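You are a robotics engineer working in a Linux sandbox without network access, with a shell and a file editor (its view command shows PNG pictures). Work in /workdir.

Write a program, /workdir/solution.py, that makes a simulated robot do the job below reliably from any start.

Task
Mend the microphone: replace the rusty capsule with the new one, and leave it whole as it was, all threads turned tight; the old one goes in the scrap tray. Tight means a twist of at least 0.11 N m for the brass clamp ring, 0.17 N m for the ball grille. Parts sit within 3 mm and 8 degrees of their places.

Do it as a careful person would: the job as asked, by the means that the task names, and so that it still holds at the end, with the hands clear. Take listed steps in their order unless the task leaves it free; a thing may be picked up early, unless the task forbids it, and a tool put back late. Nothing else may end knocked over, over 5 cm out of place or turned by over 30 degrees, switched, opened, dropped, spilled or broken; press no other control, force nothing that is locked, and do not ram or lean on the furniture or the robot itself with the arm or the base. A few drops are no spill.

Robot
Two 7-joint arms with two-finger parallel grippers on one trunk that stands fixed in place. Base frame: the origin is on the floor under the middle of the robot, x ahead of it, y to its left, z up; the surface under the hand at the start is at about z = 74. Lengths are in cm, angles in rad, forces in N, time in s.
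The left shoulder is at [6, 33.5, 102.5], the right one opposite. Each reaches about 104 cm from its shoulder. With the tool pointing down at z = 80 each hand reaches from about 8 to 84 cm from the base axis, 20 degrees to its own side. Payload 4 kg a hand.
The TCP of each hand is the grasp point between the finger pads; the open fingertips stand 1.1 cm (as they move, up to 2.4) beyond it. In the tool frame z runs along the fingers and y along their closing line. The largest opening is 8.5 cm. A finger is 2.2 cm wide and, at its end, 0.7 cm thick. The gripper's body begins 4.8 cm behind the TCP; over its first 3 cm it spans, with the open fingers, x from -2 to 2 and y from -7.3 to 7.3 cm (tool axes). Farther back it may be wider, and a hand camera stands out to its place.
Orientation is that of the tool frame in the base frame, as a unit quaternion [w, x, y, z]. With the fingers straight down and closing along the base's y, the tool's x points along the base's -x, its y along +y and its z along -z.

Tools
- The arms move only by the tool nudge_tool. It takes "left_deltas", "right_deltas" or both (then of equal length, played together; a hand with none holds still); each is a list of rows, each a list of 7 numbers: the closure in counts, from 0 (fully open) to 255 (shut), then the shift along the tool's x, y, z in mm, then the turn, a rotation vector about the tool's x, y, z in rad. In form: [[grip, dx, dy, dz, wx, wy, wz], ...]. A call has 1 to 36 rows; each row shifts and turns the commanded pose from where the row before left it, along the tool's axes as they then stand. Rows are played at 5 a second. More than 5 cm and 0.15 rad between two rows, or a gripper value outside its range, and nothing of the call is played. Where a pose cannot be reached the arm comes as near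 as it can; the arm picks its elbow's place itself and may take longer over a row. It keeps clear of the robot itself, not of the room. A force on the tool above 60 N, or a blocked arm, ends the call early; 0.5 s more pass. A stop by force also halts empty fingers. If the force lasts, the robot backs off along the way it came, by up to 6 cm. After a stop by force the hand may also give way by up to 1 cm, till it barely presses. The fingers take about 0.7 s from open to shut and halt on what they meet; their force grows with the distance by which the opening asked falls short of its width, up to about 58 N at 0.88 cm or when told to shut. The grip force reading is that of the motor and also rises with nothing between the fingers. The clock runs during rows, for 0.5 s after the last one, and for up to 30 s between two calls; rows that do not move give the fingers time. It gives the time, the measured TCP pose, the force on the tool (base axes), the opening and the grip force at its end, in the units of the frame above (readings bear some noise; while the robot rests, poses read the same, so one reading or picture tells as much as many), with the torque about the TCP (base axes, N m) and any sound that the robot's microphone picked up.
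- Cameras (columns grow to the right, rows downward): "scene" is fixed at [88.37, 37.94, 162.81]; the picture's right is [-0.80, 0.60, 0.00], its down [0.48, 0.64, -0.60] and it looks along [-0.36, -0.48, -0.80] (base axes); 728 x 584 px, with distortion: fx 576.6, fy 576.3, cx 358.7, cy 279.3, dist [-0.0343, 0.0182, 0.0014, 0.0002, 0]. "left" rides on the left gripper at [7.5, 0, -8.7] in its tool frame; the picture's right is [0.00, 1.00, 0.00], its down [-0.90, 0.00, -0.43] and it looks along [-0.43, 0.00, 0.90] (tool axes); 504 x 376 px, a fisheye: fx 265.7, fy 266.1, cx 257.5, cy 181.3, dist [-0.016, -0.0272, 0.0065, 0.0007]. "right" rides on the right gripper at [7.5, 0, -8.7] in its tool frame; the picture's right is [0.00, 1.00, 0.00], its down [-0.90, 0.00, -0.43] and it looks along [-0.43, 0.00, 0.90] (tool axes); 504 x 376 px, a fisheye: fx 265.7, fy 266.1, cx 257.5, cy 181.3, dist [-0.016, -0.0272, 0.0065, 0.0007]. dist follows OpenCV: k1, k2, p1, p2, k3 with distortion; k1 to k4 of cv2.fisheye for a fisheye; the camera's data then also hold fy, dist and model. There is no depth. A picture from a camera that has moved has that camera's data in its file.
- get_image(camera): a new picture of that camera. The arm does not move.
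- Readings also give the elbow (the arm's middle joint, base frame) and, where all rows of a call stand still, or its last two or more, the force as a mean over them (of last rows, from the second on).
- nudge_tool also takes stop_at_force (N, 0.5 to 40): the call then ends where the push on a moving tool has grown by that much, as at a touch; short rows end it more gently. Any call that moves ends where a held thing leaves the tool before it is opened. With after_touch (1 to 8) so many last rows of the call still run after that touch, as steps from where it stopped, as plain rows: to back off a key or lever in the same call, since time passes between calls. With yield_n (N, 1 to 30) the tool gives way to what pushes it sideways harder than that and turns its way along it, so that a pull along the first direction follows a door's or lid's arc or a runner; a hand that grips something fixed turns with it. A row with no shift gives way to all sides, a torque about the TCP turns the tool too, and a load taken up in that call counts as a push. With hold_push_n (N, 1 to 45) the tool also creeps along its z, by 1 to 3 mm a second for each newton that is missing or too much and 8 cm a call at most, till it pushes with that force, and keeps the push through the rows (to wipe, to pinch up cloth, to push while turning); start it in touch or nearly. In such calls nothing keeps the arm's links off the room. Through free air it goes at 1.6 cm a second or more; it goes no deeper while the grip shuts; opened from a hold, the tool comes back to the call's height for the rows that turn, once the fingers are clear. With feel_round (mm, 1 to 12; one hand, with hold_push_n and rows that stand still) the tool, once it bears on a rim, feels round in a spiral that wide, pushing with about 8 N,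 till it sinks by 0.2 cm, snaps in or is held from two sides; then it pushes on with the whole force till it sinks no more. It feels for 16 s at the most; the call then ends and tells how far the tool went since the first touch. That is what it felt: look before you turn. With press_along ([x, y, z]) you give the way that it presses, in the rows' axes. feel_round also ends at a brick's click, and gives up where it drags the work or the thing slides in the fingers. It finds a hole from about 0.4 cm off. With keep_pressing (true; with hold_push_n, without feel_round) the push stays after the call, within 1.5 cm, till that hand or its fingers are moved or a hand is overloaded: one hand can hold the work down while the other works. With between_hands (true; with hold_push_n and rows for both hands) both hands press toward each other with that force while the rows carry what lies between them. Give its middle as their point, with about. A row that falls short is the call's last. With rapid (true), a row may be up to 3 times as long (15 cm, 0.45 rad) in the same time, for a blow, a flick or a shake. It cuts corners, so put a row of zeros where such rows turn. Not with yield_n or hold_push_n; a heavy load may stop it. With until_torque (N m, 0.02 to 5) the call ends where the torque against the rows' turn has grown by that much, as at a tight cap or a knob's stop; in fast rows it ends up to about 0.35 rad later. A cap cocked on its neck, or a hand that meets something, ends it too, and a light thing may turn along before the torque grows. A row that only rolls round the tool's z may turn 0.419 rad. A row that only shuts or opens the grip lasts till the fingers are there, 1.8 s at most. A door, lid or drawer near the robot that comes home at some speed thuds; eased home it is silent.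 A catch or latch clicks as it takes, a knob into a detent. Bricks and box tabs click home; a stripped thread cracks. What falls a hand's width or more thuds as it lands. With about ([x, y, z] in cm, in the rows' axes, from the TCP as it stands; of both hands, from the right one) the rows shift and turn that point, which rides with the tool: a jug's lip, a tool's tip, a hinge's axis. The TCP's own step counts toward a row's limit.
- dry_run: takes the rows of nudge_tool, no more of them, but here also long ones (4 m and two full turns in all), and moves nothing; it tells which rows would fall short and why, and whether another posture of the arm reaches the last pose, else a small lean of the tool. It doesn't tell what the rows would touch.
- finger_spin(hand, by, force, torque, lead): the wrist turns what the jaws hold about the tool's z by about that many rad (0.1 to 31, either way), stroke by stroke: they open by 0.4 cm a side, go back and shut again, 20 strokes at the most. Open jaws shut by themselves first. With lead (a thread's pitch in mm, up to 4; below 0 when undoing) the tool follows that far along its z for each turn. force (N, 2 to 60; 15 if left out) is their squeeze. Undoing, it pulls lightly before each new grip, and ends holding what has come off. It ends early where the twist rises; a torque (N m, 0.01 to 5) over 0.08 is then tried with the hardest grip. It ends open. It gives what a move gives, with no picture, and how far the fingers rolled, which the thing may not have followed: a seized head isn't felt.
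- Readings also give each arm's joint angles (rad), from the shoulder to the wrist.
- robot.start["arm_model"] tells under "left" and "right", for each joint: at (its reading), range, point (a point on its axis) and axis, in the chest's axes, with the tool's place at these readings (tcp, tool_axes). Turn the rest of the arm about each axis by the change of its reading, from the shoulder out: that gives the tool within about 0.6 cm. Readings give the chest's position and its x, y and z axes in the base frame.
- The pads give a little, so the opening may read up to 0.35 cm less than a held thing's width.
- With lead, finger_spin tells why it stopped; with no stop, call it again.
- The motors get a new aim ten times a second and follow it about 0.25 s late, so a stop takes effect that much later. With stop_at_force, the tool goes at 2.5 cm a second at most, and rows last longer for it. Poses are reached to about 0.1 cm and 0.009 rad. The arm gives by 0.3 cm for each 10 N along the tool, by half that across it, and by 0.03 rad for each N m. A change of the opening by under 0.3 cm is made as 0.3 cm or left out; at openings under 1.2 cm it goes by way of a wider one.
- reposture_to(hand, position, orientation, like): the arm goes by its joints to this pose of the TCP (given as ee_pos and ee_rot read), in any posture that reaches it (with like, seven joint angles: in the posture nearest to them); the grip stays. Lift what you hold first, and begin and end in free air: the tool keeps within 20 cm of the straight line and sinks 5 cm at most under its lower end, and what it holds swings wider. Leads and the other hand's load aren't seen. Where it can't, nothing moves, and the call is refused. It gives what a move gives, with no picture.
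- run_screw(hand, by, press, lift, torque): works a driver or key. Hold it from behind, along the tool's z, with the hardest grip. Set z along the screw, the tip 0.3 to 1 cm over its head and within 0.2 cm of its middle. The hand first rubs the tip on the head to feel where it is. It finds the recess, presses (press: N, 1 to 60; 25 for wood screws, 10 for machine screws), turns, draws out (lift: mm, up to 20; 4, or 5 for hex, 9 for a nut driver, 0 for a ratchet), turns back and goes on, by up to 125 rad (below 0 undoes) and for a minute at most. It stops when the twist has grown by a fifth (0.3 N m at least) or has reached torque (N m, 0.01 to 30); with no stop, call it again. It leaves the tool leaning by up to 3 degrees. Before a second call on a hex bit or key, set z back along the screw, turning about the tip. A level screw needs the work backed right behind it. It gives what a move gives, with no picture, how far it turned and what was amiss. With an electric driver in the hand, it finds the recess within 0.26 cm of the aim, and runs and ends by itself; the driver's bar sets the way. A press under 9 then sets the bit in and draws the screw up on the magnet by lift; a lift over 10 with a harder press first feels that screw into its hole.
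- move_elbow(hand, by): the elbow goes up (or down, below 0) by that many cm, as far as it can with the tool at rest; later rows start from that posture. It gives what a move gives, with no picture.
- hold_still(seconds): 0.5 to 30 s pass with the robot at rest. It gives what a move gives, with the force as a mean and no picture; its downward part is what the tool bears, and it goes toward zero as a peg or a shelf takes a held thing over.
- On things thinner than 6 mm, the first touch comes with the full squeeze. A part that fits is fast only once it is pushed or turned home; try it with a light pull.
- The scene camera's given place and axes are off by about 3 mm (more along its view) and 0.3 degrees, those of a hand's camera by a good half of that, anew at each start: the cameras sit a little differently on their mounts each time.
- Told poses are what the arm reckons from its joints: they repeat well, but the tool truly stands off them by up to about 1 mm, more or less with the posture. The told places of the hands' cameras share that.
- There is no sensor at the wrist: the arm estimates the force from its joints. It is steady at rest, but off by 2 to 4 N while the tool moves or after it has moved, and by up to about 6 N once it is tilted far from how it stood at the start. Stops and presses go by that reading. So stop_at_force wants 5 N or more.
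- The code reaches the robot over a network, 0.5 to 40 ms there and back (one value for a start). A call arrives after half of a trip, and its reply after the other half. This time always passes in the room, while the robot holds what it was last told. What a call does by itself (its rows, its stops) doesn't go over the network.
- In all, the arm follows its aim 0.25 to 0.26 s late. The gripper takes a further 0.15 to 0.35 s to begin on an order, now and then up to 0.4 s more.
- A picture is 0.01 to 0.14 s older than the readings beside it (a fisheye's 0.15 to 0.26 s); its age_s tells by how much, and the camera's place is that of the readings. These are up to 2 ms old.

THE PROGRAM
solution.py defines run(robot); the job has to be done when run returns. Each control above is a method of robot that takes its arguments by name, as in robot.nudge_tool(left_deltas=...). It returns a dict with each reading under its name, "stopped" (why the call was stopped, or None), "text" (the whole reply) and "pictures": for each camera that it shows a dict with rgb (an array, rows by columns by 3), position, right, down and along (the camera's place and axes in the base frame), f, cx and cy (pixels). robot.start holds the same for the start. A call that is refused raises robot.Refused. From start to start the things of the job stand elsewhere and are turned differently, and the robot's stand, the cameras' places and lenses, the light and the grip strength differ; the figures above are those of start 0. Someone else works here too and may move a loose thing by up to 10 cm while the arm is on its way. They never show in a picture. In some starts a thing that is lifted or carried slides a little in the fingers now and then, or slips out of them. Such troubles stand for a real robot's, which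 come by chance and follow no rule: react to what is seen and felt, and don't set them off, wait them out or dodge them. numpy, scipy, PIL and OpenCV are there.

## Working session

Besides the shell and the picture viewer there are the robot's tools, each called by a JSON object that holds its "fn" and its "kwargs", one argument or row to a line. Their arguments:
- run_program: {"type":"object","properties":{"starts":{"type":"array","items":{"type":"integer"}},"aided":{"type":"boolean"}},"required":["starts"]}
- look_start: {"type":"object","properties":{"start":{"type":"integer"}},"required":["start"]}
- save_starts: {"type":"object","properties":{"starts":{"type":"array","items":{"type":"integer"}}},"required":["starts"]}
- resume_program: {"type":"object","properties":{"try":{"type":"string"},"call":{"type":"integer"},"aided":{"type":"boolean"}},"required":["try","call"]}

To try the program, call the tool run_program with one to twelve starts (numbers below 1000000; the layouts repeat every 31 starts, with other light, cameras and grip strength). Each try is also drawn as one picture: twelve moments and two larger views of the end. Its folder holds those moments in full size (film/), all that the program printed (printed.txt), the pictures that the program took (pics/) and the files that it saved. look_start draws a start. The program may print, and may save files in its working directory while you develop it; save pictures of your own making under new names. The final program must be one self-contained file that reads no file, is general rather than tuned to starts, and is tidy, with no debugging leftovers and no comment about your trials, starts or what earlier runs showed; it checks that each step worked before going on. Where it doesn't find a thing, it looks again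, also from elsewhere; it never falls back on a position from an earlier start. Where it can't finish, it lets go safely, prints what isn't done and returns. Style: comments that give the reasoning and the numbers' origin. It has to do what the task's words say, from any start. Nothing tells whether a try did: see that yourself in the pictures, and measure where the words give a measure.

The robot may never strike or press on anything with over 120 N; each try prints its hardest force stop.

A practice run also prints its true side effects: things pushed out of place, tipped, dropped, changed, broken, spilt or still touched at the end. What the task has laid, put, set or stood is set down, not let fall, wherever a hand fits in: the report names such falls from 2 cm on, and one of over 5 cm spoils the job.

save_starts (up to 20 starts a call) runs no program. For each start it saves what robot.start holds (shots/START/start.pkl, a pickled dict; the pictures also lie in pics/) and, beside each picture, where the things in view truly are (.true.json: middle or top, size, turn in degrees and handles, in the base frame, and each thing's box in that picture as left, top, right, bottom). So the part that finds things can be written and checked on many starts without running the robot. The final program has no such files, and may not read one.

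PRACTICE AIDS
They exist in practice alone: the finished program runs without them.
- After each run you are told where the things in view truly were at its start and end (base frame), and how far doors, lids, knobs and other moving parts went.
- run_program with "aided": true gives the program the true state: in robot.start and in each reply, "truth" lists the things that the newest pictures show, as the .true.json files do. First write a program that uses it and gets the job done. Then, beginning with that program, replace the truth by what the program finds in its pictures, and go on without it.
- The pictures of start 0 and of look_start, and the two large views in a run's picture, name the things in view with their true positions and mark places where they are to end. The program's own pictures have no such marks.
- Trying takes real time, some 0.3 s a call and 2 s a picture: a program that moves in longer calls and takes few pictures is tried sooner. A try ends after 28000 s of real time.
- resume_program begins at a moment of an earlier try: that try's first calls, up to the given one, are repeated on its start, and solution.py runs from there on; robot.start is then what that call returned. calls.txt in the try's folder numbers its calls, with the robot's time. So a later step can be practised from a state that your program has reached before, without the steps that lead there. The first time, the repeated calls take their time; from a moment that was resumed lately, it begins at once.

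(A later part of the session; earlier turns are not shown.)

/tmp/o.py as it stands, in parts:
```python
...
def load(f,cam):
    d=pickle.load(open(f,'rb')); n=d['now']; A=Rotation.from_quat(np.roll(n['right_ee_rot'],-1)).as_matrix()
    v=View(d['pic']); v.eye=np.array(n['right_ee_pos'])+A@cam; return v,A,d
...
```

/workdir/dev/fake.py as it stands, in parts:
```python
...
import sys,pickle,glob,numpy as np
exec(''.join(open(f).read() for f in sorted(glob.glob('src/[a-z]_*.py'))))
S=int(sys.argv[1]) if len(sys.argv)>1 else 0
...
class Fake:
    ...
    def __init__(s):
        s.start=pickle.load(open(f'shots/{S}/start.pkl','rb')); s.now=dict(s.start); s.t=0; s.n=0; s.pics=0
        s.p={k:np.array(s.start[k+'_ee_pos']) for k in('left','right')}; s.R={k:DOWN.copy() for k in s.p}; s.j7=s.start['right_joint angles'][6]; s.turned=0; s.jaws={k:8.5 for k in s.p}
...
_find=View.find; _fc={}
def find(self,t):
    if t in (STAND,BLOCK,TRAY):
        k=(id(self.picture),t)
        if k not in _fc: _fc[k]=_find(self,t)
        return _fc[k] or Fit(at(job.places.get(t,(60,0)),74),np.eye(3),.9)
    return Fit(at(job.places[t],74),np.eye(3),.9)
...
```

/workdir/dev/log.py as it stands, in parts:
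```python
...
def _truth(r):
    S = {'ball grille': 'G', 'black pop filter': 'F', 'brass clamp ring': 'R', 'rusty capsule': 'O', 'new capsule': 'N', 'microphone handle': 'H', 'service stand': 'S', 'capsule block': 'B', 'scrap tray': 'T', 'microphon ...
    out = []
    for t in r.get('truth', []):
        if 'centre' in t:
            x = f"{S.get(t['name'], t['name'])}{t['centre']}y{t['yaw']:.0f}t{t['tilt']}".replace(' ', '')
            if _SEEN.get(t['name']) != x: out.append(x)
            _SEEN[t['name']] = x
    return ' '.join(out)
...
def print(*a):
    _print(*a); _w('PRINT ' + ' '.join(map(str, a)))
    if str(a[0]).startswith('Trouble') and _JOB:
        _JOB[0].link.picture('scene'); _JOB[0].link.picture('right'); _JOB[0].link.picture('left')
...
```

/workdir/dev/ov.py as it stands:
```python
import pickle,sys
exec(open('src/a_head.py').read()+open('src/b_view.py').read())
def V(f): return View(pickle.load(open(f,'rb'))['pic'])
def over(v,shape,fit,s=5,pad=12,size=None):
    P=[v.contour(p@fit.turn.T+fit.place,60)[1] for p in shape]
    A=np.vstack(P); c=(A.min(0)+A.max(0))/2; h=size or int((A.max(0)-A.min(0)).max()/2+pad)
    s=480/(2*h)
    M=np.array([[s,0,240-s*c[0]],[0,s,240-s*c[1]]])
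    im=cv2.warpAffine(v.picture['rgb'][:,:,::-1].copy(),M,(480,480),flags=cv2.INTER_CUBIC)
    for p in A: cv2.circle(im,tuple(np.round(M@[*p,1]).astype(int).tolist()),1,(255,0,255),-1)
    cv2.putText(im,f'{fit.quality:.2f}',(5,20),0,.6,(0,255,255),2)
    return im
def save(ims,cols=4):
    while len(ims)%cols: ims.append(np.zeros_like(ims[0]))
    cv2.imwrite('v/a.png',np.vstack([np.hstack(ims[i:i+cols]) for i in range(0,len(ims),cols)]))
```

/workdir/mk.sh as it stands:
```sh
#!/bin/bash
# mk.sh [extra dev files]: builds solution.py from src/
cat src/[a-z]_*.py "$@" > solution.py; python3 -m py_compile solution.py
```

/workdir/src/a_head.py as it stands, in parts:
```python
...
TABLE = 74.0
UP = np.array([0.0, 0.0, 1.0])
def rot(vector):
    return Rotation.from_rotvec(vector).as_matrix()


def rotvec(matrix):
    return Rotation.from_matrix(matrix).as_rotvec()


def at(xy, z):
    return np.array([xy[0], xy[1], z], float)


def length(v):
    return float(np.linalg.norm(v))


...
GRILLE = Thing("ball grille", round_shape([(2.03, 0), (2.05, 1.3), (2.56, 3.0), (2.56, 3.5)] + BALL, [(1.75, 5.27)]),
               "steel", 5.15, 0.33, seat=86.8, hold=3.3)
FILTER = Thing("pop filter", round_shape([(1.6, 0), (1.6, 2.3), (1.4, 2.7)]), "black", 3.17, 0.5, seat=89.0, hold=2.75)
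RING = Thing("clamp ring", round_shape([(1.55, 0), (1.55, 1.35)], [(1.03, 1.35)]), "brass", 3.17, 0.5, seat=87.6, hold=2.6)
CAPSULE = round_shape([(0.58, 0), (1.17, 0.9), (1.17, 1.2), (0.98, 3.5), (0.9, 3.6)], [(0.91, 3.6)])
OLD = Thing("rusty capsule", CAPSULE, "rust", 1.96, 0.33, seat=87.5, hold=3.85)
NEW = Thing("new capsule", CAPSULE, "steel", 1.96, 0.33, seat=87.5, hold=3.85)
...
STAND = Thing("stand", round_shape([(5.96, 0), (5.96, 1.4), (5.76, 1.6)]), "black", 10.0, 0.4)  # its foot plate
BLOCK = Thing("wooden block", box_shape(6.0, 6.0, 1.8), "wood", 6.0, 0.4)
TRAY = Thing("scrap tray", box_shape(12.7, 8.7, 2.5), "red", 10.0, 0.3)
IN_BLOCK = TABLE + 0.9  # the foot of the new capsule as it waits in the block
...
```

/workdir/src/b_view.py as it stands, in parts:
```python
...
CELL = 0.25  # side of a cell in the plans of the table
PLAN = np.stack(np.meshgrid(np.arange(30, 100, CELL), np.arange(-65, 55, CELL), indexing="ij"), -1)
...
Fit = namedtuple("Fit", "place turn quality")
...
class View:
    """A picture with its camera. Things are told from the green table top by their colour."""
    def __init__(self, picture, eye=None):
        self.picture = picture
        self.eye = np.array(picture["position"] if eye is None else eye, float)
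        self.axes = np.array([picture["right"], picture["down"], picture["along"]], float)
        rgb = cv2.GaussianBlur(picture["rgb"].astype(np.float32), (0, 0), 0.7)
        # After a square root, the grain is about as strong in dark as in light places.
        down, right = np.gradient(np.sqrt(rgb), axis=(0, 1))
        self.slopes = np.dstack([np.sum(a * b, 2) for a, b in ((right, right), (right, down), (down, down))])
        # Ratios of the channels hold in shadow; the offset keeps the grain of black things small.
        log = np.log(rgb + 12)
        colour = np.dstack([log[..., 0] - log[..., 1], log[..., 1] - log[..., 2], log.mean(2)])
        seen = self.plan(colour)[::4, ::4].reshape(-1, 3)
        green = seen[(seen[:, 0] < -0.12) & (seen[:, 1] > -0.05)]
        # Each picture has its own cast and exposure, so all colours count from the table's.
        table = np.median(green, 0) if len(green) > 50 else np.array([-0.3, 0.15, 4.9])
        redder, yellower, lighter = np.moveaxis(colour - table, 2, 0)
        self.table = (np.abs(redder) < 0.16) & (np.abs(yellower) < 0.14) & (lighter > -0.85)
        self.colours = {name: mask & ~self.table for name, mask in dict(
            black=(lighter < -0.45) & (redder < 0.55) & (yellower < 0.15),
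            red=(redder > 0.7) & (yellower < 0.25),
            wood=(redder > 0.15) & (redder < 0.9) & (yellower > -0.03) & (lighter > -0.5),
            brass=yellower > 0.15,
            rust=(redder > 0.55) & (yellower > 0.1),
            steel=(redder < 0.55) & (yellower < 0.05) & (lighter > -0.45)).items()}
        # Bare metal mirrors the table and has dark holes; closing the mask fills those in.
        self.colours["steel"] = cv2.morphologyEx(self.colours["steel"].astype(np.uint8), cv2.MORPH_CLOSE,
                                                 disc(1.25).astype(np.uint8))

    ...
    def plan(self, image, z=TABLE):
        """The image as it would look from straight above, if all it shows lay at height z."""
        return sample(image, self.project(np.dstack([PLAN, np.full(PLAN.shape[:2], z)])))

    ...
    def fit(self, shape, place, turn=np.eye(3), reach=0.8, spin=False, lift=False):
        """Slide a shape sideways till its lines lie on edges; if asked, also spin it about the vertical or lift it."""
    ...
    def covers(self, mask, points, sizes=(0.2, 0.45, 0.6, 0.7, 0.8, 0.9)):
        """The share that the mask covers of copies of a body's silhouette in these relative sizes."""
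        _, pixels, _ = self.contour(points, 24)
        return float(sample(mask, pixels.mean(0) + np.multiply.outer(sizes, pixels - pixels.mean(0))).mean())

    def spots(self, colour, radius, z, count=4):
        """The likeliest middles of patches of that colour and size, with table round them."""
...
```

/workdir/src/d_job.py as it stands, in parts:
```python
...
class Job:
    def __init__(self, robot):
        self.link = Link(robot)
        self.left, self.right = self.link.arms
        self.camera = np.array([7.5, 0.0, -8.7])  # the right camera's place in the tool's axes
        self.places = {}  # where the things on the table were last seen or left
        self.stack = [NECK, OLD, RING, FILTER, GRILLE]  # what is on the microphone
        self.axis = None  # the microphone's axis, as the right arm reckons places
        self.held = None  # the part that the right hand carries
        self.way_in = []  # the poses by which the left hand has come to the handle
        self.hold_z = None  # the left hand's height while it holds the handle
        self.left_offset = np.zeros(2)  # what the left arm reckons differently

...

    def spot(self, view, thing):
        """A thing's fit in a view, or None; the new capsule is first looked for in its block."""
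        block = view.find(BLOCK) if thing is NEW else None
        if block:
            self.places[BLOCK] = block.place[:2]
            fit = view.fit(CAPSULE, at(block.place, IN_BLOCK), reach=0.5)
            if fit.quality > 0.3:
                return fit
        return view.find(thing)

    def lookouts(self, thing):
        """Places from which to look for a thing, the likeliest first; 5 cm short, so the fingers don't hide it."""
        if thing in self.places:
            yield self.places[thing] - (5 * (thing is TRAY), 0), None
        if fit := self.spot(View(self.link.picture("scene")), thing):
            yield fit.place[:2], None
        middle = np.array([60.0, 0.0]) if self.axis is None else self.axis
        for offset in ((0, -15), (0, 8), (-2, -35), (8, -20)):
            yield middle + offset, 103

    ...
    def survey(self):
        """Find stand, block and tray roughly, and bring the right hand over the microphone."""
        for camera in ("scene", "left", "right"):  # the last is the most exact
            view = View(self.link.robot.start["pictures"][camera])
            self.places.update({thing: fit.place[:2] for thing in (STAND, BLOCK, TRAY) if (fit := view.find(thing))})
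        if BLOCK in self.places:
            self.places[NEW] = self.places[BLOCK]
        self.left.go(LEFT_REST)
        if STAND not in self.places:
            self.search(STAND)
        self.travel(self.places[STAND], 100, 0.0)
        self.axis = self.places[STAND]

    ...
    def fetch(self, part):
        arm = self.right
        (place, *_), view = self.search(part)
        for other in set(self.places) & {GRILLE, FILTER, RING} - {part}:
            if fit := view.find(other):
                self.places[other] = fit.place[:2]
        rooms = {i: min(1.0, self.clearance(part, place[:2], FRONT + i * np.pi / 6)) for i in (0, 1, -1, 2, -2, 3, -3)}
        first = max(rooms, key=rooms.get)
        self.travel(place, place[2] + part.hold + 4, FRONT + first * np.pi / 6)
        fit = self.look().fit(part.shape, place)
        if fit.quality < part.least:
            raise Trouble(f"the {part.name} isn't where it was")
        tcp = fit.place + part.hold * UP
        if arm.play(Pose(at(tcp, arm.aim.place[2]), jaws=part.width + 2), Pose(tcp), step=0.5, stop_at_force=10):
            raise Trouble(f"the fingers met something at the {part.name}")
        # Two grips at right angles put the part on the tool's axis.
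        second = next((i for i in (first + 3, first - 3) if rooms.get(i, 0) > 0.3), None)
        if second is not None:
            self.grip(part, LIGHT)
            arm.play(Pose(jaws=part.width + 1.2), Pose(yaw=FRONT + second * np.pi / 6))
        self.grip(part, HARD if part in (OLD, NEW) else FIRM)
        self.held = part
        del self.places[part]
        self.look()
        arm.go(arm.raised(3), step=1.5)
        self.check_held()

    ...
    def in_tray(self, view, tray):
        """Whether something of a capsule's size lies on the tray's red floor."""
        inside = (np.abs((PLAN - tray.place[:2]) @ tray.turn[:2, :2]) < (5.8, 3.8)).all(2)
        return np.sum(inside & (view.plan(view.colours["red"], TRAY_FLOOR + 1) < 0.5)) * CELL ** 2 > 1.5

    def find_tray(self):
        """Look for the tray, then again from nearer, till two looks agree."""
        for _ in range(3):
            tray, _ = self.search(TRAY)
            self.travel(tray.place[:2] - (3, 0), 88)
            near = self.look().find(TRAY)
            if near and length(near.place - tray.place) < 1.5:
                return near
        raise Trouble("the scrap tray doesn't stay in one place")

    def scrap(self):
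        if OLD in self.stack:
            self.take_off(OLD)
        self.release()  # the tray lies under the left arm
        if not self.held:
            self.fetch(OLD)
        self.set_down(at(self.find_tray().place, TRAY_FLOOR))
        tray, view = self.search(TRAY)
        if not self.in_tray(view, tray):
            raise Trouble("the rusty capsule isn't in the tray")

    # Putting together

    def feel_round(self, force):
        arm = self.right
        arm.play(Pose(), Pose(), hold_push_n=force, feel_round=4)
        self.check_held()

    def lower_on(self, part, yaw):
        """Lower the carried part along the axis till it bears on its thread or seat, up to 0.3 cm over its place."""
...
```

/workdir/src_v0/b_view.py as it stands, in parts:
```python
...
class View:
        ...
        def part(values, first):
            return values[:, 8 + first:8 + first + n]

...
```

```bash
cd /workdir && cat > dev/t2.py <<'E'
import pickle,json,time,sys,glob
exec(''.join(open(f).read() for f in sorted(glob.glob('src/[a-z]_*.py'))))
N={'ball grille':'G','black pop filter':'F','brass clamp ring':'R','rusty capsule':'O','new capsule':'N','service stand':'S','capsule block':'B','scrap tray':'T','microphone handle':'H'}
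T={}; last=None
for f in sys.argv[1:]:
    d=pickle.load(open(f,'rb'))
    if f.split('/')[1]!=last: T={}; last=f.split('/')[1]
    T.update({N[t['name']]:np.array(t['centre']) for t in d['truth'] or [] if 'centre' in t and t['name'] in N})
    if d['pic']['position'][2]<92 and abs(d['pic']['along'][2])<.6: continue
    if 'sight' in d['where'] or 'steady' in d['where'] and 'calib' not in d['where']: continue
    v=View(d['pic']); line=f[-12:-4]+' '+d['where'][-18:].rjust(18)+f" z{d['pic']['position'][2]:4.0f}"
    for k,th in (('S',STAND),('B',BLOCK),('T',TRAY),('G',GRILLE),('F',FILTER),('R',RING),('N',NEW),('O',OLD)):
        x=v.find(th); on=k in T and T[k][2]<78
        if k=='B' and x: q=v.fit(CAPSULE,at(x.place,IN_BLOCK),reach=.5).quality; line+=f" [{'full ' if T['N'][2]<77 else 'empty'}{q:.2f}]"
        if k=='T' and x: line+=f" [in {int(Job.in_tray(None,v,x))}]"
        if x is None: line+=f' {k}:'+('miss' if on else '-')
        else:
            e=length(x.place[:2]-T[k][:2]) if on else 99
            line+=f' {k}:{e:3.1f}q{100*x.quality:2.0f}' if e<2 else f' {k}:FALSE{100*x.quality:2.0f}{np.round(x.place[:2])}'
    print(line)
E
for s in 0 21 2 9; do python3 dev/t2.py runs/022_start$s/p*.pkl > /tmp/t$s.txt & done; wait; cat /tmp/t0.txt /tmp/t21.txt /tmp/t2.txt /tmp/t9.txt
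```

```text
rt0/p030   park:grille/look z 104 S:0.4q77 [full 0.31] B:0.4q98 T:miss G:- F:- R:- N:miss O:-
rt0/p032   park:grille/look z  87 S:0.9q45 B:miss T:miss G:- F:- R:- N:miss O:-
rt0/p040   park:filter/look z 104 S:0.5q75 [full 0.49] B:0.5q100 T:miss G:0.3q38 F:- R:- N:miss O:-
rt0/p042   park:filter/look z  87 S:miss B:miss T:miss G:miss F:miss R:- N:miss O:-
rt0/p058     park:ring/look z 104 S:0.3q77 [full 0.38] B:0.4q99 T:miss G:0.3q44 F:0.3q99 R:- N:miss O:-
rt0/p060     park:ring/look z  86 S:miss [full 0.30] B:0.7q47 T:miss G:miss F:0.6q100 R:miss N:miss O:-
rt0/p074         scrap/look z 102 S:0.1q57 B:miss T:miss G:miss F:miss R:miss N:miss O:-
rt0/p076         scrap/look z  89 S:miss B:miss T:miss G:miss F:miss R:miss N:miss O:miss
rt0/p079         scrap/look z 102 S:0.2q59 B:miss [in 1] T:0.3q55 G:miss F:miss R:miss N:miss O:miss
rt0/p095 fetch:capsule/look z  97 S:0.4q82 [full 0.52] B:0.4q79 T:miss G:0.3q45 F:0.3q100 R:0.3q97 N:miss O:miss
rt0/p097 fetch:capsule/look z  91 S:0.3q75 [full 0.44] B:0.3q68 T:miss G:0.3q34 F:0.3q99 R:0.3q91 N:miss O:miss
rt0/p102 fetch:capsule/look z  88 S:miss [full 0.46] B:0.3q45 T:miss G:miss F:0.1q90 R:0.0q76 N:miss O:miss
rt0/p105 er_on:capsule/look z 105 S:0.4q64 [empty0.21] B:0.3q96 T:miss G:0.3q62 F:0.4q99 R:0.3q79 N:FALSE39[64.  6.] O:miss
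rt0/p117    fetch:ring/look z  97 S:0.5q81 [empty0.19] B:0.3q94 T:miss G:0.4q57 F:0.4q99 R:0.3q100 N:- O:miss
rt0/p119    fetch:ring/look z  89 S:miss [empty0.14] B:0.4q69 T:miss G:0.5q50 F:0.4q100 R:0.3q98 N:- O:miss
rt0/p124    fetch:ring/look z  85 S:miss B:miss T:miss G:miss F:miss R:0.2q56 N:- O:miss
rt0/p128 lower_on:ring/look z 104 S:0.2q67 [empty0.32] B:0.3q76 T:miss G:0.2q61 F:0.2q100 R:- N:FALSE37[ 67. -17.] O:miss
rt0/p155  fetch:filter/look z  97 S:0.5q85 [empty0.22] B:0.3q80 T:miss G:0.4q60 F:0.4q100 R:- N:- O:miss
rt0/p157  fetch:filter/look z  89 S:0.7q42 [empty0.11] B:0.3q74 T:miss G:miss F:0.3q100 R:- N:- O:miss
t21/p027   park:grille/look z 104 S:0.8q65 [full 0.55] B:0.6q100 T:miss G:- F:- R:- N:miss O:-
t21/p029   park:grille/look z  87 S:miss B:miss T:miss G:- F:- R:- N:miss O:-
t21/p037   park:filter/look z 104 S:0.7q67 [full 0.46] B:0.5q100 T:miss G:0.5q49 F:- R:- N:miss O:-
t21/p039   park:filter/look z  87 S:1.0q45 B:miss T:miss G:miss F:miss R:- N:miss O:-
t21/p055     park:ring/look z 104 S:0.9q67 [full 0.49] B:0.6q100 T:miss G:0.5q56 F:0.7q100 R:- N:miss O:-
t21/p057     park:ring/look z  86 S:miss [full 0.53] B:1.1q46 T:miss G:miss F:miss R:miss N:miss O:-
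t21/p071         scrap/look z 102 S:miss B:miss T:miss G:miss F:miss R:miss N:miss O:-
t21/p073         scrap/look z  89 S:miss B:miss T:miss G:miss F:miss R:miss N:miss O:miss
t21/p076         scrap/look z 102 S:miss B:miss [in 1] T:0.5q31 G:miss F:miss R:miss N:miss O:miss
t21/p088 fetch:capsule/look z  97 S:0.8q74 [full 0.52] B:0.5q87 T:miss G:0.8q49 F:0.7q100 R:0.5q99 N:miss O:miss
t21/p090 fetch:capsule/look z  91 S:1.1q46 B:miss T:miss G:0.7q57 F:0.9q57 R:0.3q95 N:miss O:miss
t21/p095 fetch:capsule/look z  88 S:miss B:miss T:miss G:miss F:0.8q96 R:miss N:miss O:miss
t21/p098 er_on:capsule/look z 106 S:0.8q55 [empty0.25] B:0.5q97 T:miss G:0.6q65 F:0.6q100 R:0.4q80 N:FALSE48[ 72. -18.] O:miss
rt2/p025   park:grille/look z 104 S:0.2q68 [full 0.39] B:0.2q97 T:miss G:- F:- R:- N:miss O:-
rt2/p027   park:grille/look z  87 S:miss B:miss T:miss G:- F:- R:- N:miss O:-
rt2/p035   park:filter/look z 104 S:0.4q68 [full 0.29] B:0.4q98 T:miss G:0.4q41 F:- R:- N:miss O:-
rt2/p037   park:filter/look z  87 S:miss [full 0.55] B:0.4q51 T:miss G:0.4q38 F:miss R:- N:miss O:-
rt2/p053     park:ring/look z 104 S:0.4q67 [full 0.39] B:0.4q92 T:miss G:0.4q44 F:0.4q100 R:- N:miss O:-
rt2/p055     park:ring/look z  86 S:miss B:miss T:miss G:miss F:miss R:miss N:miss O:-
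rt2/p068         scrap/look z 103 S:0.2q72 B:miss [in 1] T:0.4q55 G:miss F:miss R:miss N:miss O:-
rt9/p030   park:grille/look z 104 S:0.3q65 [full 0.58] B:0.2q100 T:miss G:- F:- R:- N:miss O:-
rt9/p032   park:grille/look z  87 S:miss [full 0.63] B:0.4q73 T:miss G:- F:- R:- N:miss O:-
rt9/p040   park:filter/look z 104 S:0.4q65 [full 0.52] B:0.4q100 T:miss G:0.4q54 F:- R:- N:miss O:-
rt9/p042   park:filter/look z  87 S:miss [full 0.13] B:0.3q44 T:miss G:miss F:miss R:- N:miss O:-
rt9/p058     park:ring/look z 104 S:0.4q64 [full 0.54] B:0.3q100 T:miss G:0.3q60 F:0.3q90 R:- N:miss O:-
rt9/p060     park:ring/look z  86 S:miss [full 0.55] B:0.2q80 T:miss G:miss F:miss R:miss N:miss O:-
rt9/p074         scrap/look z 102 S:0.3q90 B:miss [in 1] T:0.4q55 G:FALSE48[ 65. -24.] F:miss R:miss N:miss O:-
```

```bash
cd /workdir && cat > /tmp/o.py <<'E'
exec(open('dev/ov.py').read())
ims=[]
for f in ('0/p074','21/p071','21/p076','0/p076','21/p073','9/p074'):
    v=V('runs/022_start'+f+'.pkl'); sp=v.spots('red',5,75.25); print(f,sp)
    m=(v.plan(v.colours['red'],75.25)>.5).astype(np.uint8)
    c=max(cv2.findContours(m,cv2.RETR_EXTERNAL,cv2.CHAIN_APPROX_SIMPLE)[0],key=cv2.contourArea)
    (a,b),(w,h),ang=cv2.minAreaRect(c); print('  rect',PLAN[0,0]+CELL*np.array([b,a]),w*CELL,h*CELL,ang,cv2.contourArea(c)*CELL**2)
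    for yaw in np.arange(0,np.pi,np.pi/8):
        fit=v.fit(TRAY.shape,at(sp[0],74),rot(yaw*UP),2.25,spin=True); body=TRAY.shape[0]@fit.turn.T+fit.place
        print('    ',round(yaw,2),fit.place.round(1),rotvec(fit.turn).round(2)[2],round(fit.quality,2),round(v.covers(v.colours['red'],body),2),round(v.covers(v.table,body,(1.2,1.35)),2))
E
python3 /tmp/o.py
```

```text
0/p074 [array([57.25, 22.  ])]
  rect [57.0163765  21.99781799] 13.745026588439941 9.548827171325684 7.594643592834473 119.09375
     0.0 [55.6 23.7 74. ] -0.04 0.14 0.75 0.6
     0.39 [57.9 19.8 74. ] 0.35 0.06 0.79 0.66
     0.79 [57.7 21.7 74. ] 0.85 0.07 0.88 0.67
     1.18 [57.7 21.8 74. ] 1.35 0.19 0.97 0.88
     1.57 [57.  21.9 74. ] 1.51 0.25 0.96 0.82
     1.96 [56.  22.4 74. ] 1.96 0.07 0.83 0.58
     2.36 [55.9 20.5 74. ] 2.38 0.06 0.78 0.58
     2.75 [55.1 21.3 74. ] 2.74 0.12 0.73 0.51
21/p071 [array([65.5, 29. ])]
  rect [64.47421265 29.76154327] 14.039694786071777 9.740246772766113 12.804266929626465 106.625
     0.0 [63.5 30.3 74. ] 0.0 0.11 0.71 0.4
     0.39 [65.5 29.4 74. ] 0.34 0.11 0.8 0.54
     0.79 [65.7 29.3 74. ] 0.87 0.08 0.88 0.61
     1.18 [64.6 29.5 74. ] 1.24 0.27 0.87 0.6
     1.57 [64.2 29.5 74. ] 1.49 0.21 0.85 0.53
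     1.96 [63.2 29.8 74. ] 1.94 0.1 0.74 0.5
     2.36 [66.5 28.8 74. ] 2.33 0.06 0.74 0.53
     2.75 [62.8 28.1 74. ] 2.83 0.21 0.75 0.48
21/p076 [array([65.5 , 30.25])]
  rect [64.53530121 29.7169342 ] 14.003145217895508 9.734658241271973 12.87500286102295 101.6875
     0.0 [63.4 31.4 74. ] -0.13 0.13 0.57 0.64
     0.39 [67.3 29.  74. ] 0.39 0.08 0.61 0.64
     0.79 [66.  28.2 74. ] 0.71 0.03 0.7 0.62
     1.18 [64.2 29.6 74. ] 1.21 0.24 0.73 0.7
     1.57 [64.9 29.3 74. ] 1.42 0.31 0.81 0.79
     1.96 [66.7 29.7 74. ] 1.87 0.07 0.7 0.79
     2.36 [63.6 29.6 74. ] 2.39 0.08 0.61 0.64
     2.75 [63.5 31.9 74. ] 2.92 0.29 0.57 0.68
0/p076 [array([57.75, 22.25])]
  rect [56.5884285  22.16320801] 14.785815238952637 10.407893180847168 7.594643592834473 96.9375
     0.0 [55.6 24.3 74. ] -0.03 0.12 0.6 0.55
     0.39 [59. 22. 74.] 0.37 0.04 0.57 0.52
     0.79 [58.7 20.9 74. ] 0.75 0.03 0.63 0.69
     1.18 [56.1 22.2 74. ] 1.21 0.1 0.64 0.55
     1.57 [56.9 22.3 74. ] 1.55 0.15 0.73 0.72
     1.96 [57.2 21.  74. ] 1.96 0.06 0.65 0.62
     2.36 [56.  21.2 74. ] 2.39 0.05 0.57 0.52
     2.75 [55.5 24.3 74. ] 2.8 0.08 0.62 0.52
21/p073 [array([66. , 33.5]), array([66.75, 22.5 ])]
  rect [64.33970642 30.59117126] 15.402059555053711 10.6024751663208 12.52880859375 100.25
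     0.0 [67.3 32.4 74. ] -0.04 0.11 0.59 0.65
     0.39 [67.1 34.4 74. ] 0.35 0.05 0.6 0.58
     0.79 [65.2 33.8 74. ] 0.79 0.06 0.63 0.54
     1.18 [64.2 31.3 74. ] 1.14 0.12 0.68 0.51
     1.57 [65.3 30.9 74. ] 1.53 0.1 0.68 0.59
     1.96 [64.9 34.5 74. ] 1.97 0.05 0.66 0.54
     2.36 [64.6 31.2 74. ] 2.29 0.05 0.6 0.5
     2.75 [63.9 33.8 74. ] 2.74 0.1 0.63 0.62
9/p074 [array([72.5 ,  2.75])]
  rect [71.53292084  3.30421448] 9.400503158569336 13.516697883605957 69.14553833007812 105.5625
     0.0 [70.1  4.4 74. ] 0.01 0.06 0.67 0.47
     0.39 [70.8  0.6 74. ] 0.36 0.37 0.74 0.65
     0.79 [71.5  3.3 74. ] 0.82 0.07 0.77 0.58
     1.18 [72.9  2.4 74. ] 1.17 0.05 0.83 0.77
     1.57 [72.7  3.1 74. ] 1.59 0.14 0.9 0.83
     1.96 [71.9  3.2 74. ] 1.94 0.55 0.91 0.79
     2.36 [71.7  2.8 74. ] 2.16 0.17 0.87 0.7
     2.75 [70.3  0.7 74. ] 2.72 0.05 0.65 0.52
```

```bash
cd /workdir && python3 - <<'E'
s=open('src/b_view.py').read()
i=s.index('    def find(self')
s=s[:i]+'''    def find_tray(self):
        """The rectangle round a red patch of the tray's size; its walls add up to 2 cm, and the fingers may hide a part."""
        red = (self.plan(self.colours["red"], TABLE + TRAY.height / 2) > 0.5).astype(np.uint8)
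        for patch in cv2.findContours(red.T.copy(), cv2.RETR_EXTERNAL, cv2.CHAIN_APPROX_SIMPLE)[0]:
            middle, sides, degrees = cv2.minAreaRect(patch)
            filled = cv2.contourArea(patch) / max(1, np.prod(sides))
            if np.abs(CELL * np.sort(sides) - (9.7, 13.7)).max() < 1.8 and filled > TRAY.least:
                yaw = np.radians(degrees + 90 * (sides[0] < sides[1]))
                return Fit(at(PLAN[0, 0] + CELL * np.array(middle), TABLE), rot(yaw * UP), filled)
        return None

    def find(self, thing):
        """The best fit of a thing that stands on the table, or None."""
        if thing is TRAY:
            return self.find_tray()
        shape, radius = thing.shape, thing.width / 2
        best, best_score = None, thing.least
        for xy in self.spots(thing.colour, radius, TABLE + thing.height / 2):
            for yaw in np.arange(0, np.pi / 2, np.pi / 12) if thing is BLOCK else [0]:
                fit = self.fit(shape, at(xy, TABLE), rot(yaw * UP), 1 + radius / 4, spin=thing is BLOCK)
                body = shape[0] @ fit.turn.T + fit.place
                score = (fit.quality * min(1, 2 * self.covers(self.colours[thing.colour], body))
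                         * min(1, 1.4 * self.covers(self.table, body, (1.2, 1.35))))
                if score > best_score:
                    best, best_score = fit._replace(quality=score), score
        return best


'''
open('src/b_view.py','w').write(s)
s=open('src/a_head.py').read()
s=s.replace('"red", 10.0, 0.3)','"red", 10.0, 0.6)')
open('src/a_head.py','w').write(s)
s=open('src/d_job.py').read()
a=s.index('    def spot(self'); b=s.index('    def lookouts')
s=s[:a]+'''    def spot(self, view, thing):
        """A thing's fit in a view, or None. From afar, the new capsule is told by its block."""
        fit = None if thing is NEW and self.unused else view.find(thing)
        if fit is None and thing is NEW and (block := view.find(BLOCK)):
            self.places[BLOCK] = block.place[:2]
            return block._replace(place=at(block.place, IN_BLOCK))
        return fit

'''+s[b:]
s=s.replace('''        self.held = None  # the part that the right hand carries
''','''        self.held = None  # the part that the right hand carries
        self.unused = True  # the new capsule hasn't left its block yet
''')
s=s.replace('''        self.held = part
        del self.places[part]
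''','''        self.held, self.unused = part, self.unused and part is not NEW
        del self.places[part]
''')
open('src/d_job.py','w').write(s)
E
cat > dev/t1.py <<'E'
import pickle,json,sys,glob
exec(''.join(open(f).read() for f in sorted(glob.glob('src/[a-z]_*.py'))))
for S in map(int,sys.argv[1:]):
    st=pickle.load(open(f'shots/{S}/start.pkl','rb')); T={}
    for f in glob.glob(f'shots/{S}/pics/*.true.json'):
        j=json.load(open(f)); j=j if isinstance(j,list) else j.get('things',j)
        for t in j:
            if 'centre' in t: T[t['name']]=t
    line=f'{S:2d}'
    for c in ('scene','left','right'):
        v=View(st['pictures'][c]); line+=' |'
        for th,n in ((STAND,'microphone handle'),(BLOCK,'new capsule'),(TRAY,'scrap tray')):
            x=v.find(th)
            line+='   miss    ' if x is None else f" {length(x.place[:2]-np.array(T[n]['centre'][:2])):4.1f}q{100*x.quality:3.0f}  " if n in T else ' ?'
            if x and th is TRAY and n in T: line+=f"a{(np.degrees(rotvec(x.turn)[2])-T[n]['yaw']+90)%180-90:4.0f}"
    print(line)
E
(python3 dev/t1.py $(seq 0 7) >/tmp/a1 & python3 dev/t1.py $(seq 8 15) >/tmp/a2 & python3 dev/t1.py $(seq 16 23) >/tmp/a3 & python3 dev/t1.py $(seq 24 30) >/tmp/a4 & wait); cat /tmp/a[1-4]; python3 dev/t2.py runs/022_start0/p07[469].pkl runs/022_start21/p07[136].pkl runs/022_start2/p068.pkl runs/022_start9/p074.pkl; python3 dev/fake.py 21 | tail -2
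```

```text
 0 |  0.1q 87    0.2q 88    0.3q 93  a   0 |  0.5q 77    0.6q 79     miss     |  0.2q 74    0.1q 92    0.2q 91  a  -1
 1 |  1.7q 86    1.9q 71   ? |  0.6q 69    0.7q 79   ? |  0.4q 81    0.4q 90   ?
 2 |  0.0q 90    0.2q 95   ? |  0.4q 78     miss     ? |  0.5q 72    0.5q 93   ?
 3 |  0.4q 88    0.3q 98     miss     |  0.2q 81    0.3q 72     miss     |  0.0q 74    0.1q 84    0.4q 92  a   0
 4 |  0.5q 91    0.4q 98    0.5q 94  a  -1 |  0.1q 81    0.1q 71     miss     |  0.2q 85    0.2q 83     miss    
 5 |  0.7q 88    0.7q 79   ? |  0.1q 79    0.7q 64   ? |  0.4q 87    0.3q 76   ?
 6 |  0.4q 89    0.3q 77    0.8q 89  a  -0 |  0.3q 78    0.4q 69    0.2q 94  a  -0 |  0.2q 69    0.1q 84    0.4q 91  a   1
 7 |  0.4q 88    0.5q 89     miss     |  0.1q 65    0.1q 80    0.1q 93  a  -0 |  0.6q 71    0.7q 78    0.7q 92  a  -1
 8 |  0.4q 91    0.4q 82    0.6q 94  a  -0 |  0.1q 79    0.2q 89    0.3q 94  a   1 |  0.3q 86    0.2q 90    0.5q 93  a   0
 9 |  0.1q 91    0.2q 73   ? |  0.2q 56    0.3q 52   ? |  0.0q 71    0.1q 89   ?
10 |  0.2q 90    0.2q 88    0.5q 87  a   0 |  0.2q 76    0.3q 86    0.2q 95  a   0 |  0.2q 82    0.2q 87    0.2q 93  a  -0
11 |  0.1q 90    0.2q 88    0.3q 94  a   1 |  0.4q 73    0.5q 69    0.2q 94  a   0 |  0.3q 80    0.3q 89    0.2q 92  a  -0
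12 |  0.8q 91    0.9q 81    1.0q 92  a   0 |  0.4q 76    0.4q 64    0.3q 93  a   0 |  0.2q 69    0.1q 83    0.4q 92  a  -0
13 |  0.3q 88    0.3q 80    0.2q 88  a   1 |  0.5q 80    0.6q 83    0.4q 94  a   1 |  0.1q 81    0.1q 74    0.1q 92  a   1
14 |  0.9q 89    0.9q 96     miss     |  0.3q 86    0.4q 80     miss     |  0.3q 81    0.2q 60   ?
15 |  0.1q 89    0.1q 86    0.1q 91  a   1 |  0.0q 77     miss      0.0q 95  a   1 |  0.5q 79    0.5q 88    0.3q 87  a   1
16 |  0.2q 69    0.4q 80    0.1q 90  a   0 |  0.5q 80    0.6q 81    0.5q 94  a   1 |  0.2q 82    0.2q 85    0.3q 93  a  -1
17 |  0.5q 92    0.7q 81   ? |  0.2q 88     miss     ? |  0.2q 83    0.2q 90   ?
18 |  0.5q 87    0.4q 84   ? |  0.2q 81    0.2q 70     miss     |  0.5q 86    0.4q 83   ?
19 | ?  0.7q 68   ? | ?  0.2q 78     miss     | ?  0.1q 91   ?
20 |  0.4q 89    0.3q 96    0.3q 90  a   1 |  0.3q 82    0.3q 70    0.4q 93  a  -0 |  0.2q 86    0.2q 93    0.1q 64  a  -1
21 |  1.3q 90    1.4q 68    1.2q 90  a   0 |  0.1q 68    0.1q 76    0.3q 93  a   0 |  0.1q 72    0.1q 84     miss    
22 |  0.4q 89    0.5q 78   ? |  0.3q 85    0.2q 73   ? |  0.2q 76    0.2q 87   ?
23 |  0.5q 92    0.5q 88   ? |  0.1q 76    0.2q 87   ? |  0.1q 79    0.2q 82   ?
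24 |  0.2q 90    0.3q 76   ? |  0.2q 72    0.2q 68   ? |  0.5q 70    0.5q 94   ?
25 |  0.2q 88    0.3q 82    0.3q 86  a   0 |  0.4q 74    0.4q 68     miss     |  0.3q 73    0.3q 80    0.6q 92  a   1
26 |  0.1q 90    0.2q 75    0.2q 91  a   0 |  0.2q 63    0.6q 76     miss     |  0.1q 82    0.2q 82    0.3q 93  a   2
27 |  0.6q 90    0.6q 94    0.5q 92  a   0 |  0.6q 84    0.7q 88    0.6q 93  a  -1 |  0.0q 72    0.1q 92    0.1q 92  a  -0
28 |  0.7q 92    0.8q 67    0.8q 93  a  -0 |  0.2q 76    0.3q 78    0.0q 93  a   0 |  0.1q 83    0.1q 89     miss    
29 |  0.5q 91    0.8q 81    0.6q 94  a   0 |  0.2q 73    0.2q 73    0.2q 94  a   0 |  0.3q 71    0.3q 90    0.2q 89  a  -1
30 |  0.5q 90    0.5q 87   ? |  0.2q 78    0.3q 81     miss     |  0.3q 77    0.3q 90   ?
rt0/p074         scrap/look z 102 S:0.1q57 B:miss [in 0] T:0.5q91 G:miss F:- R:- N:miss O:-
rt0/p076         scrap/look z  89 S:miss B:miss [in 1] T:0.9q63 G:miss F:- R:- N:miss O:miss
rt0/p079         scrap/look z 102 S:0.2q59 B:miss [in 1] T:0.5q94 G:miss F:- R:- N:miss O:miss
t21/p071         scrap/look z 102 S:miss B:miss [in 1] T:0.3q78 G:miss F:- R:- N:miss O:-
t21/p073         scrap/look z  89 S:miss B:miss [in 1] T:1.1q61 G:miss F:- R:- N:miss O:miss
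t21/p076         scrap/look z 102 S:miss B:miss [in 1] T:0.3q75 G:miss F:- R:- N:miss O:miss
rt2/p068         scrap/look z 103 S:0.2q72 B:miss [in 1] T:0.1q74 G:miss F:- R:- N:miss O:-
rt9/p074         scrap/look z 102 S:0.3q90 B:miss [in 1] T:0.3q83 G:FALSE48[ 65. -24.] F:miss R:miss N:miss O:-
The microphone is mended.
ok 137 calls 44 pictures 363 s
```

```bash
cd /workdir && ./mk.sh dev/log.py
```

```text
(no output)
```

{"fn": "run_program", "kwargs": {
  "starts": [2,21,43,40],
  "aided": true
}}

```text
start 2: the program ran to its end; ended at 380 s after 208 calls; force stops 0; side effects: none; picture: runs/023_start2/film.png
truly, at the start (base frame, cm): new capsule middle [63.0, -11.1, 76.7], turned 62.0 degrees; ball grille middle [64.0, 1.0, 89.7], turned 90.0 degrees; scrap tray top [68.8, 22.2, 74.4], turned 70.0 degrees; microphone leaflet middle [42.8, -0.8, 87.3], turned 101.0 degrees; microphone handle middle [64.0, 1.0, 82.0], turned 90.0 degrees
truly, at the end (base frame, cm): black pop filter middle [58.4, -27.6, 75.4], turned 88.0 degrees; new capsule middle [64.0, 1.0, 89.3], turned 48.0 degrees; brass clamp ring middle [64.0, 1.0, 88.3], turned -3.0 degrees; ball grille middle [66.3, -21.3, 76.9], turned 109.0 degrees; rusty capsule middle [65.8, 21.4, 75.5], turned 133.0 degrees; scrap tray top [68.8, 22.2, 74.4], turned 70.0 degrees; microphone handle middle [64.0, 1.0, 82.0], turned 75.0 degrees; capsule block middle [63.0, -11.1, 74.9], turned 62.0 degrees; service stand middle [64.0, 1.0, 76.8], turned 90.0 degrees; microphone leaflet middle [42.8, -0.8, 87.3], turned 101.0 degrees; scrap tray middle [68.8, 22.2, 75.2], turned 70.0 degrees
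clamp ring: 5.4 rad, -0.01 N m
clamp ring: 10.7 rad, 0.03 N m
clamp ring: 16.0 rad, 0.06 N m
clamp ring: 16.3 rad, 0.23 N m
Trouble: the pop filter wasn't gripped.
Trouble: the pop filter wasn't gripped.
Trouble: the pop filter wasn't gripped.
Trouble: the pop filter wasn't gripped.
Trouble: the pop filter wasn't gripped.
Not done: fitting the pop filter, fitting the ball grille
real 1877 s, cpu 11 s

start 21: the program ran to its end; ended at 419 s after 235 calls; force stops 0; side effects: none; picture: runs/023_start21/film.png
truly, at the start (base frame, cm): new capsule middle [62.3, -10.7, 76.7], turned 70.0 degrees; ball grille middle [64.0, 6.0, 89.7], turned 90.0 degrees; scrap tray top [64.4, 29.5, 74.4], turned 77.0 degrees; microphone leaflet middle [40.6, 9.0, 87.3], turned 81.0 degrees; scrap tray middle [64.4, 29.5, 75.2], turned 77.0 degrees; microphone handle middle [64.0, 6.0, 82.0], turned 90.0 degrees; capsule block middle [62.3, -10.7, 74.9], turned 70.0 degrees; service stand middle [64.0, 6.0, 76.8], turned 90.0 degrees
truly, at the end (base frame, cm): black pop filter middle [58.2, -27.0, 75.4], turned 102.0 degrees; new capsule middle [64.0, 6.1, 89.3], turned 72.0 degrees; brass clamp ring middle [64.0, 6.1, 88.3], turned 26.0 degrees; ball grille middle [66.7, -20.5, 76.9], turned 70.0 degrees; rusty capsule middle [61.7, 27.8, 75.5], turned 133.0 degrees; scrap tray top [64.5, 29.5, 74.4], turned 77.0 degrees; microphone handle middle [64.0, 6.1, 82.0], turned 90.0 degrees; capsule block middle [62.3, -10.7, 74.9], turned 70.0 degrees; service stand middle [64.0, 6.1, 76.8], turned 90.0 degrees; microphone leaflet middle [40.6, 9.0, 87.3], turned 81.0 degrees; scrap tray middle [64.5, 29.5, 75.2], turned 77.0 degrees
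clamp ring: 1.2 rad, 0.01 N m
clamp ring: 2.1 rad, 0.02 N m
clamp ring: 2.6 rad, 0.01 N m
clamp ring: 5.4 rad, -0.05 N m
clamp ring: 10.9 rad, -0.04 N m
clamp ring: 12.5 rad, 0.17 N m
clamp ring: 14.4 rad, 0.30 N m
Trouble: the pop filter wasn't gripped.
Trouble: the pop filter wasn't gripped.
Trouble: the pop filter wasn't gripped.
Trouble: the pop filter wasn't gripped.
Trouble: the pop filter wasn't gripped.
Not done: fitting the pop filter, fitting the ball grille
real 2087 s, cpu 11 s

start 43: the program ran to its end; ended at 368 s after 218 calls; force stops 0; side effects: none; picture: runs/023_start43/film.png
truly, at the start (base frame, cm): new capsule middle [63.9, -13.8, 76.7], turned 101.0 degrees; ball grille middle [59.0, 6.0, 89.7], turned 90.0 degrees; scrap tray top [64.0, 29.0, 74.4], turned 79.0 degrees; microphone leaflet middle [35.0, 16.9, 87.3], turned 83.0 degrees; microphone handle middle [59.0, 6.0, 82.0], turned 90.0 degrees; service stand middle [59.0, 6.0, 76.8], turned 90.0 degrees; capsule block middle [63.9, -13.8, 74.9], turned 101.0 degrees; scrap tray middle [64.0, 29.0, 75.2], turned 79.0 degrees
truly, at the end (base frame, cm): black pop filter middle [44.8, -15.9, 75.4], turned 73.0 degrees; new capsule middle [59.0, 6.0, 89.3], turned 102.0 degrees; brass clamp ring middle [59.0, 6.0, 88.3], turned -149.0 degrees; ball grille middle [54.2, -8.3, 76.9], turned 100.0 degrees; rusty capsule middle [61.5, 28.1, 75.5], turned 128.0 degrees; scrap tray top [64.0, 29.1, 74.4], turned 79.0 degrees; microphone handle middle [59.0, 6.0, 82.0], turned 90.0 degrees; service stand middle [59.0, 6.0, 76.8], turned 90.0 degrees; capsule block middle [63.9, -13.8, 74.9], turned 101.0 degrees; microphone leaflet middle [35.0, 16.9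, 87.3], turned 83.0 degrees; scrap tray middle [64.0, 29.1, 75.2], turned 79.0 degrees
clamp ring: 1.1 rad, 0.01 N m
clamp ring: 1.9 rad, 0.03 N m
clamp ring: 5.2 rad, -0.04 N m
clamp ring: 10.6 rad, 0.04 N m
clamp ring: 12.6 rad, 0.24 N m
Trouble: the pop filter wasn't gripped.
Trouble: the pop filter wasn't gripped.
Trouble: the pop filter wasn't gripped.
Trouble: the pop filter wasn't gripped.
Trouble: the pop filter wasn't gripped.
Not done: fitting the pop filter, fitting the ball grille
real 1863 s, cpu 11 s

start 40: the program ran to its end; ended at 377 s after 219 calls; force stops 0; side effects: none; picture: runs/023_start40/film.png
truly, at the start (base frame, cm): new capsule middle [70.9, -30.6, 76.7], turned 81.0 degrees; ball grille middle [69.0, -14.0, 89.7], turned 90.0 degrees; scrap tray top [71.6, 3.0, 74.4], turned 111.0 degrees; microphone leaflet middle [49.6, -9.0, 87.3], turned 92.0 degrees; microphone handle middle [69.0, -14.0, 82.0], turned 90.0 degrees; capsule block middle [70.9, -30.6, 74.9], turned 81.0 degrees; service stand middle [69.0, -14.0, 76.8], turned 90.0 degrees
truly, at the end (base frame, cm): black pop filter middle [73.3, -41.3, 75.4], turned 91.0 degrees; new capsule middle [69.0, -14.0, 89.3], turned 77.0 degrees; brass clamp ring middle [69.0, -14.0, 88.3], turned 14.0 degrees; ball grille middle [63.3, -37.5, 76.9], turned 119.0 degrees; rusty capsule middle [71.5, 3.1, 76.2], turned 92.0 degrees; scrap tray top [71.7, 3.0, 74.4], turned 111.0 degrees; microphone handle middle [69.0, -14.0, 82.0], turned 90.0 degrees; capsule block middle [70.9, -30.7, 74.9], turned 81.0 degrees; service stand middle [69.0, -14.0, 76.8], turned 90.0 degrees; microphone leaflet middle [49.6, -9.0, 87.3], turned 92.0 degrees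; scrap tray middle [71.7, 3.0, 75.2], turned 111.0 degrees
clamp ring: 5.5 rad, -0.01 N m
clamp ring: 8.5 rad, 0.03 N m
clamp ring: 11.1 rad, 0.03 N m
clamp ring: 11.3 rad, 0.02 N m
clamp ring: 13.4 rad, 0.52 N m
Trouble: the pop filter wasn't gripped.
Trouble: the pop filter wasn't gripped.
Trouble: the pop filter wasn't gripped.
Trouble: the pop filter wasn't gripped.
Trouble: the pop filter wasn't gripped.
Not done: fitting the pop filter, fitting the ball grille
real 1825 s, cpu 11 s
```

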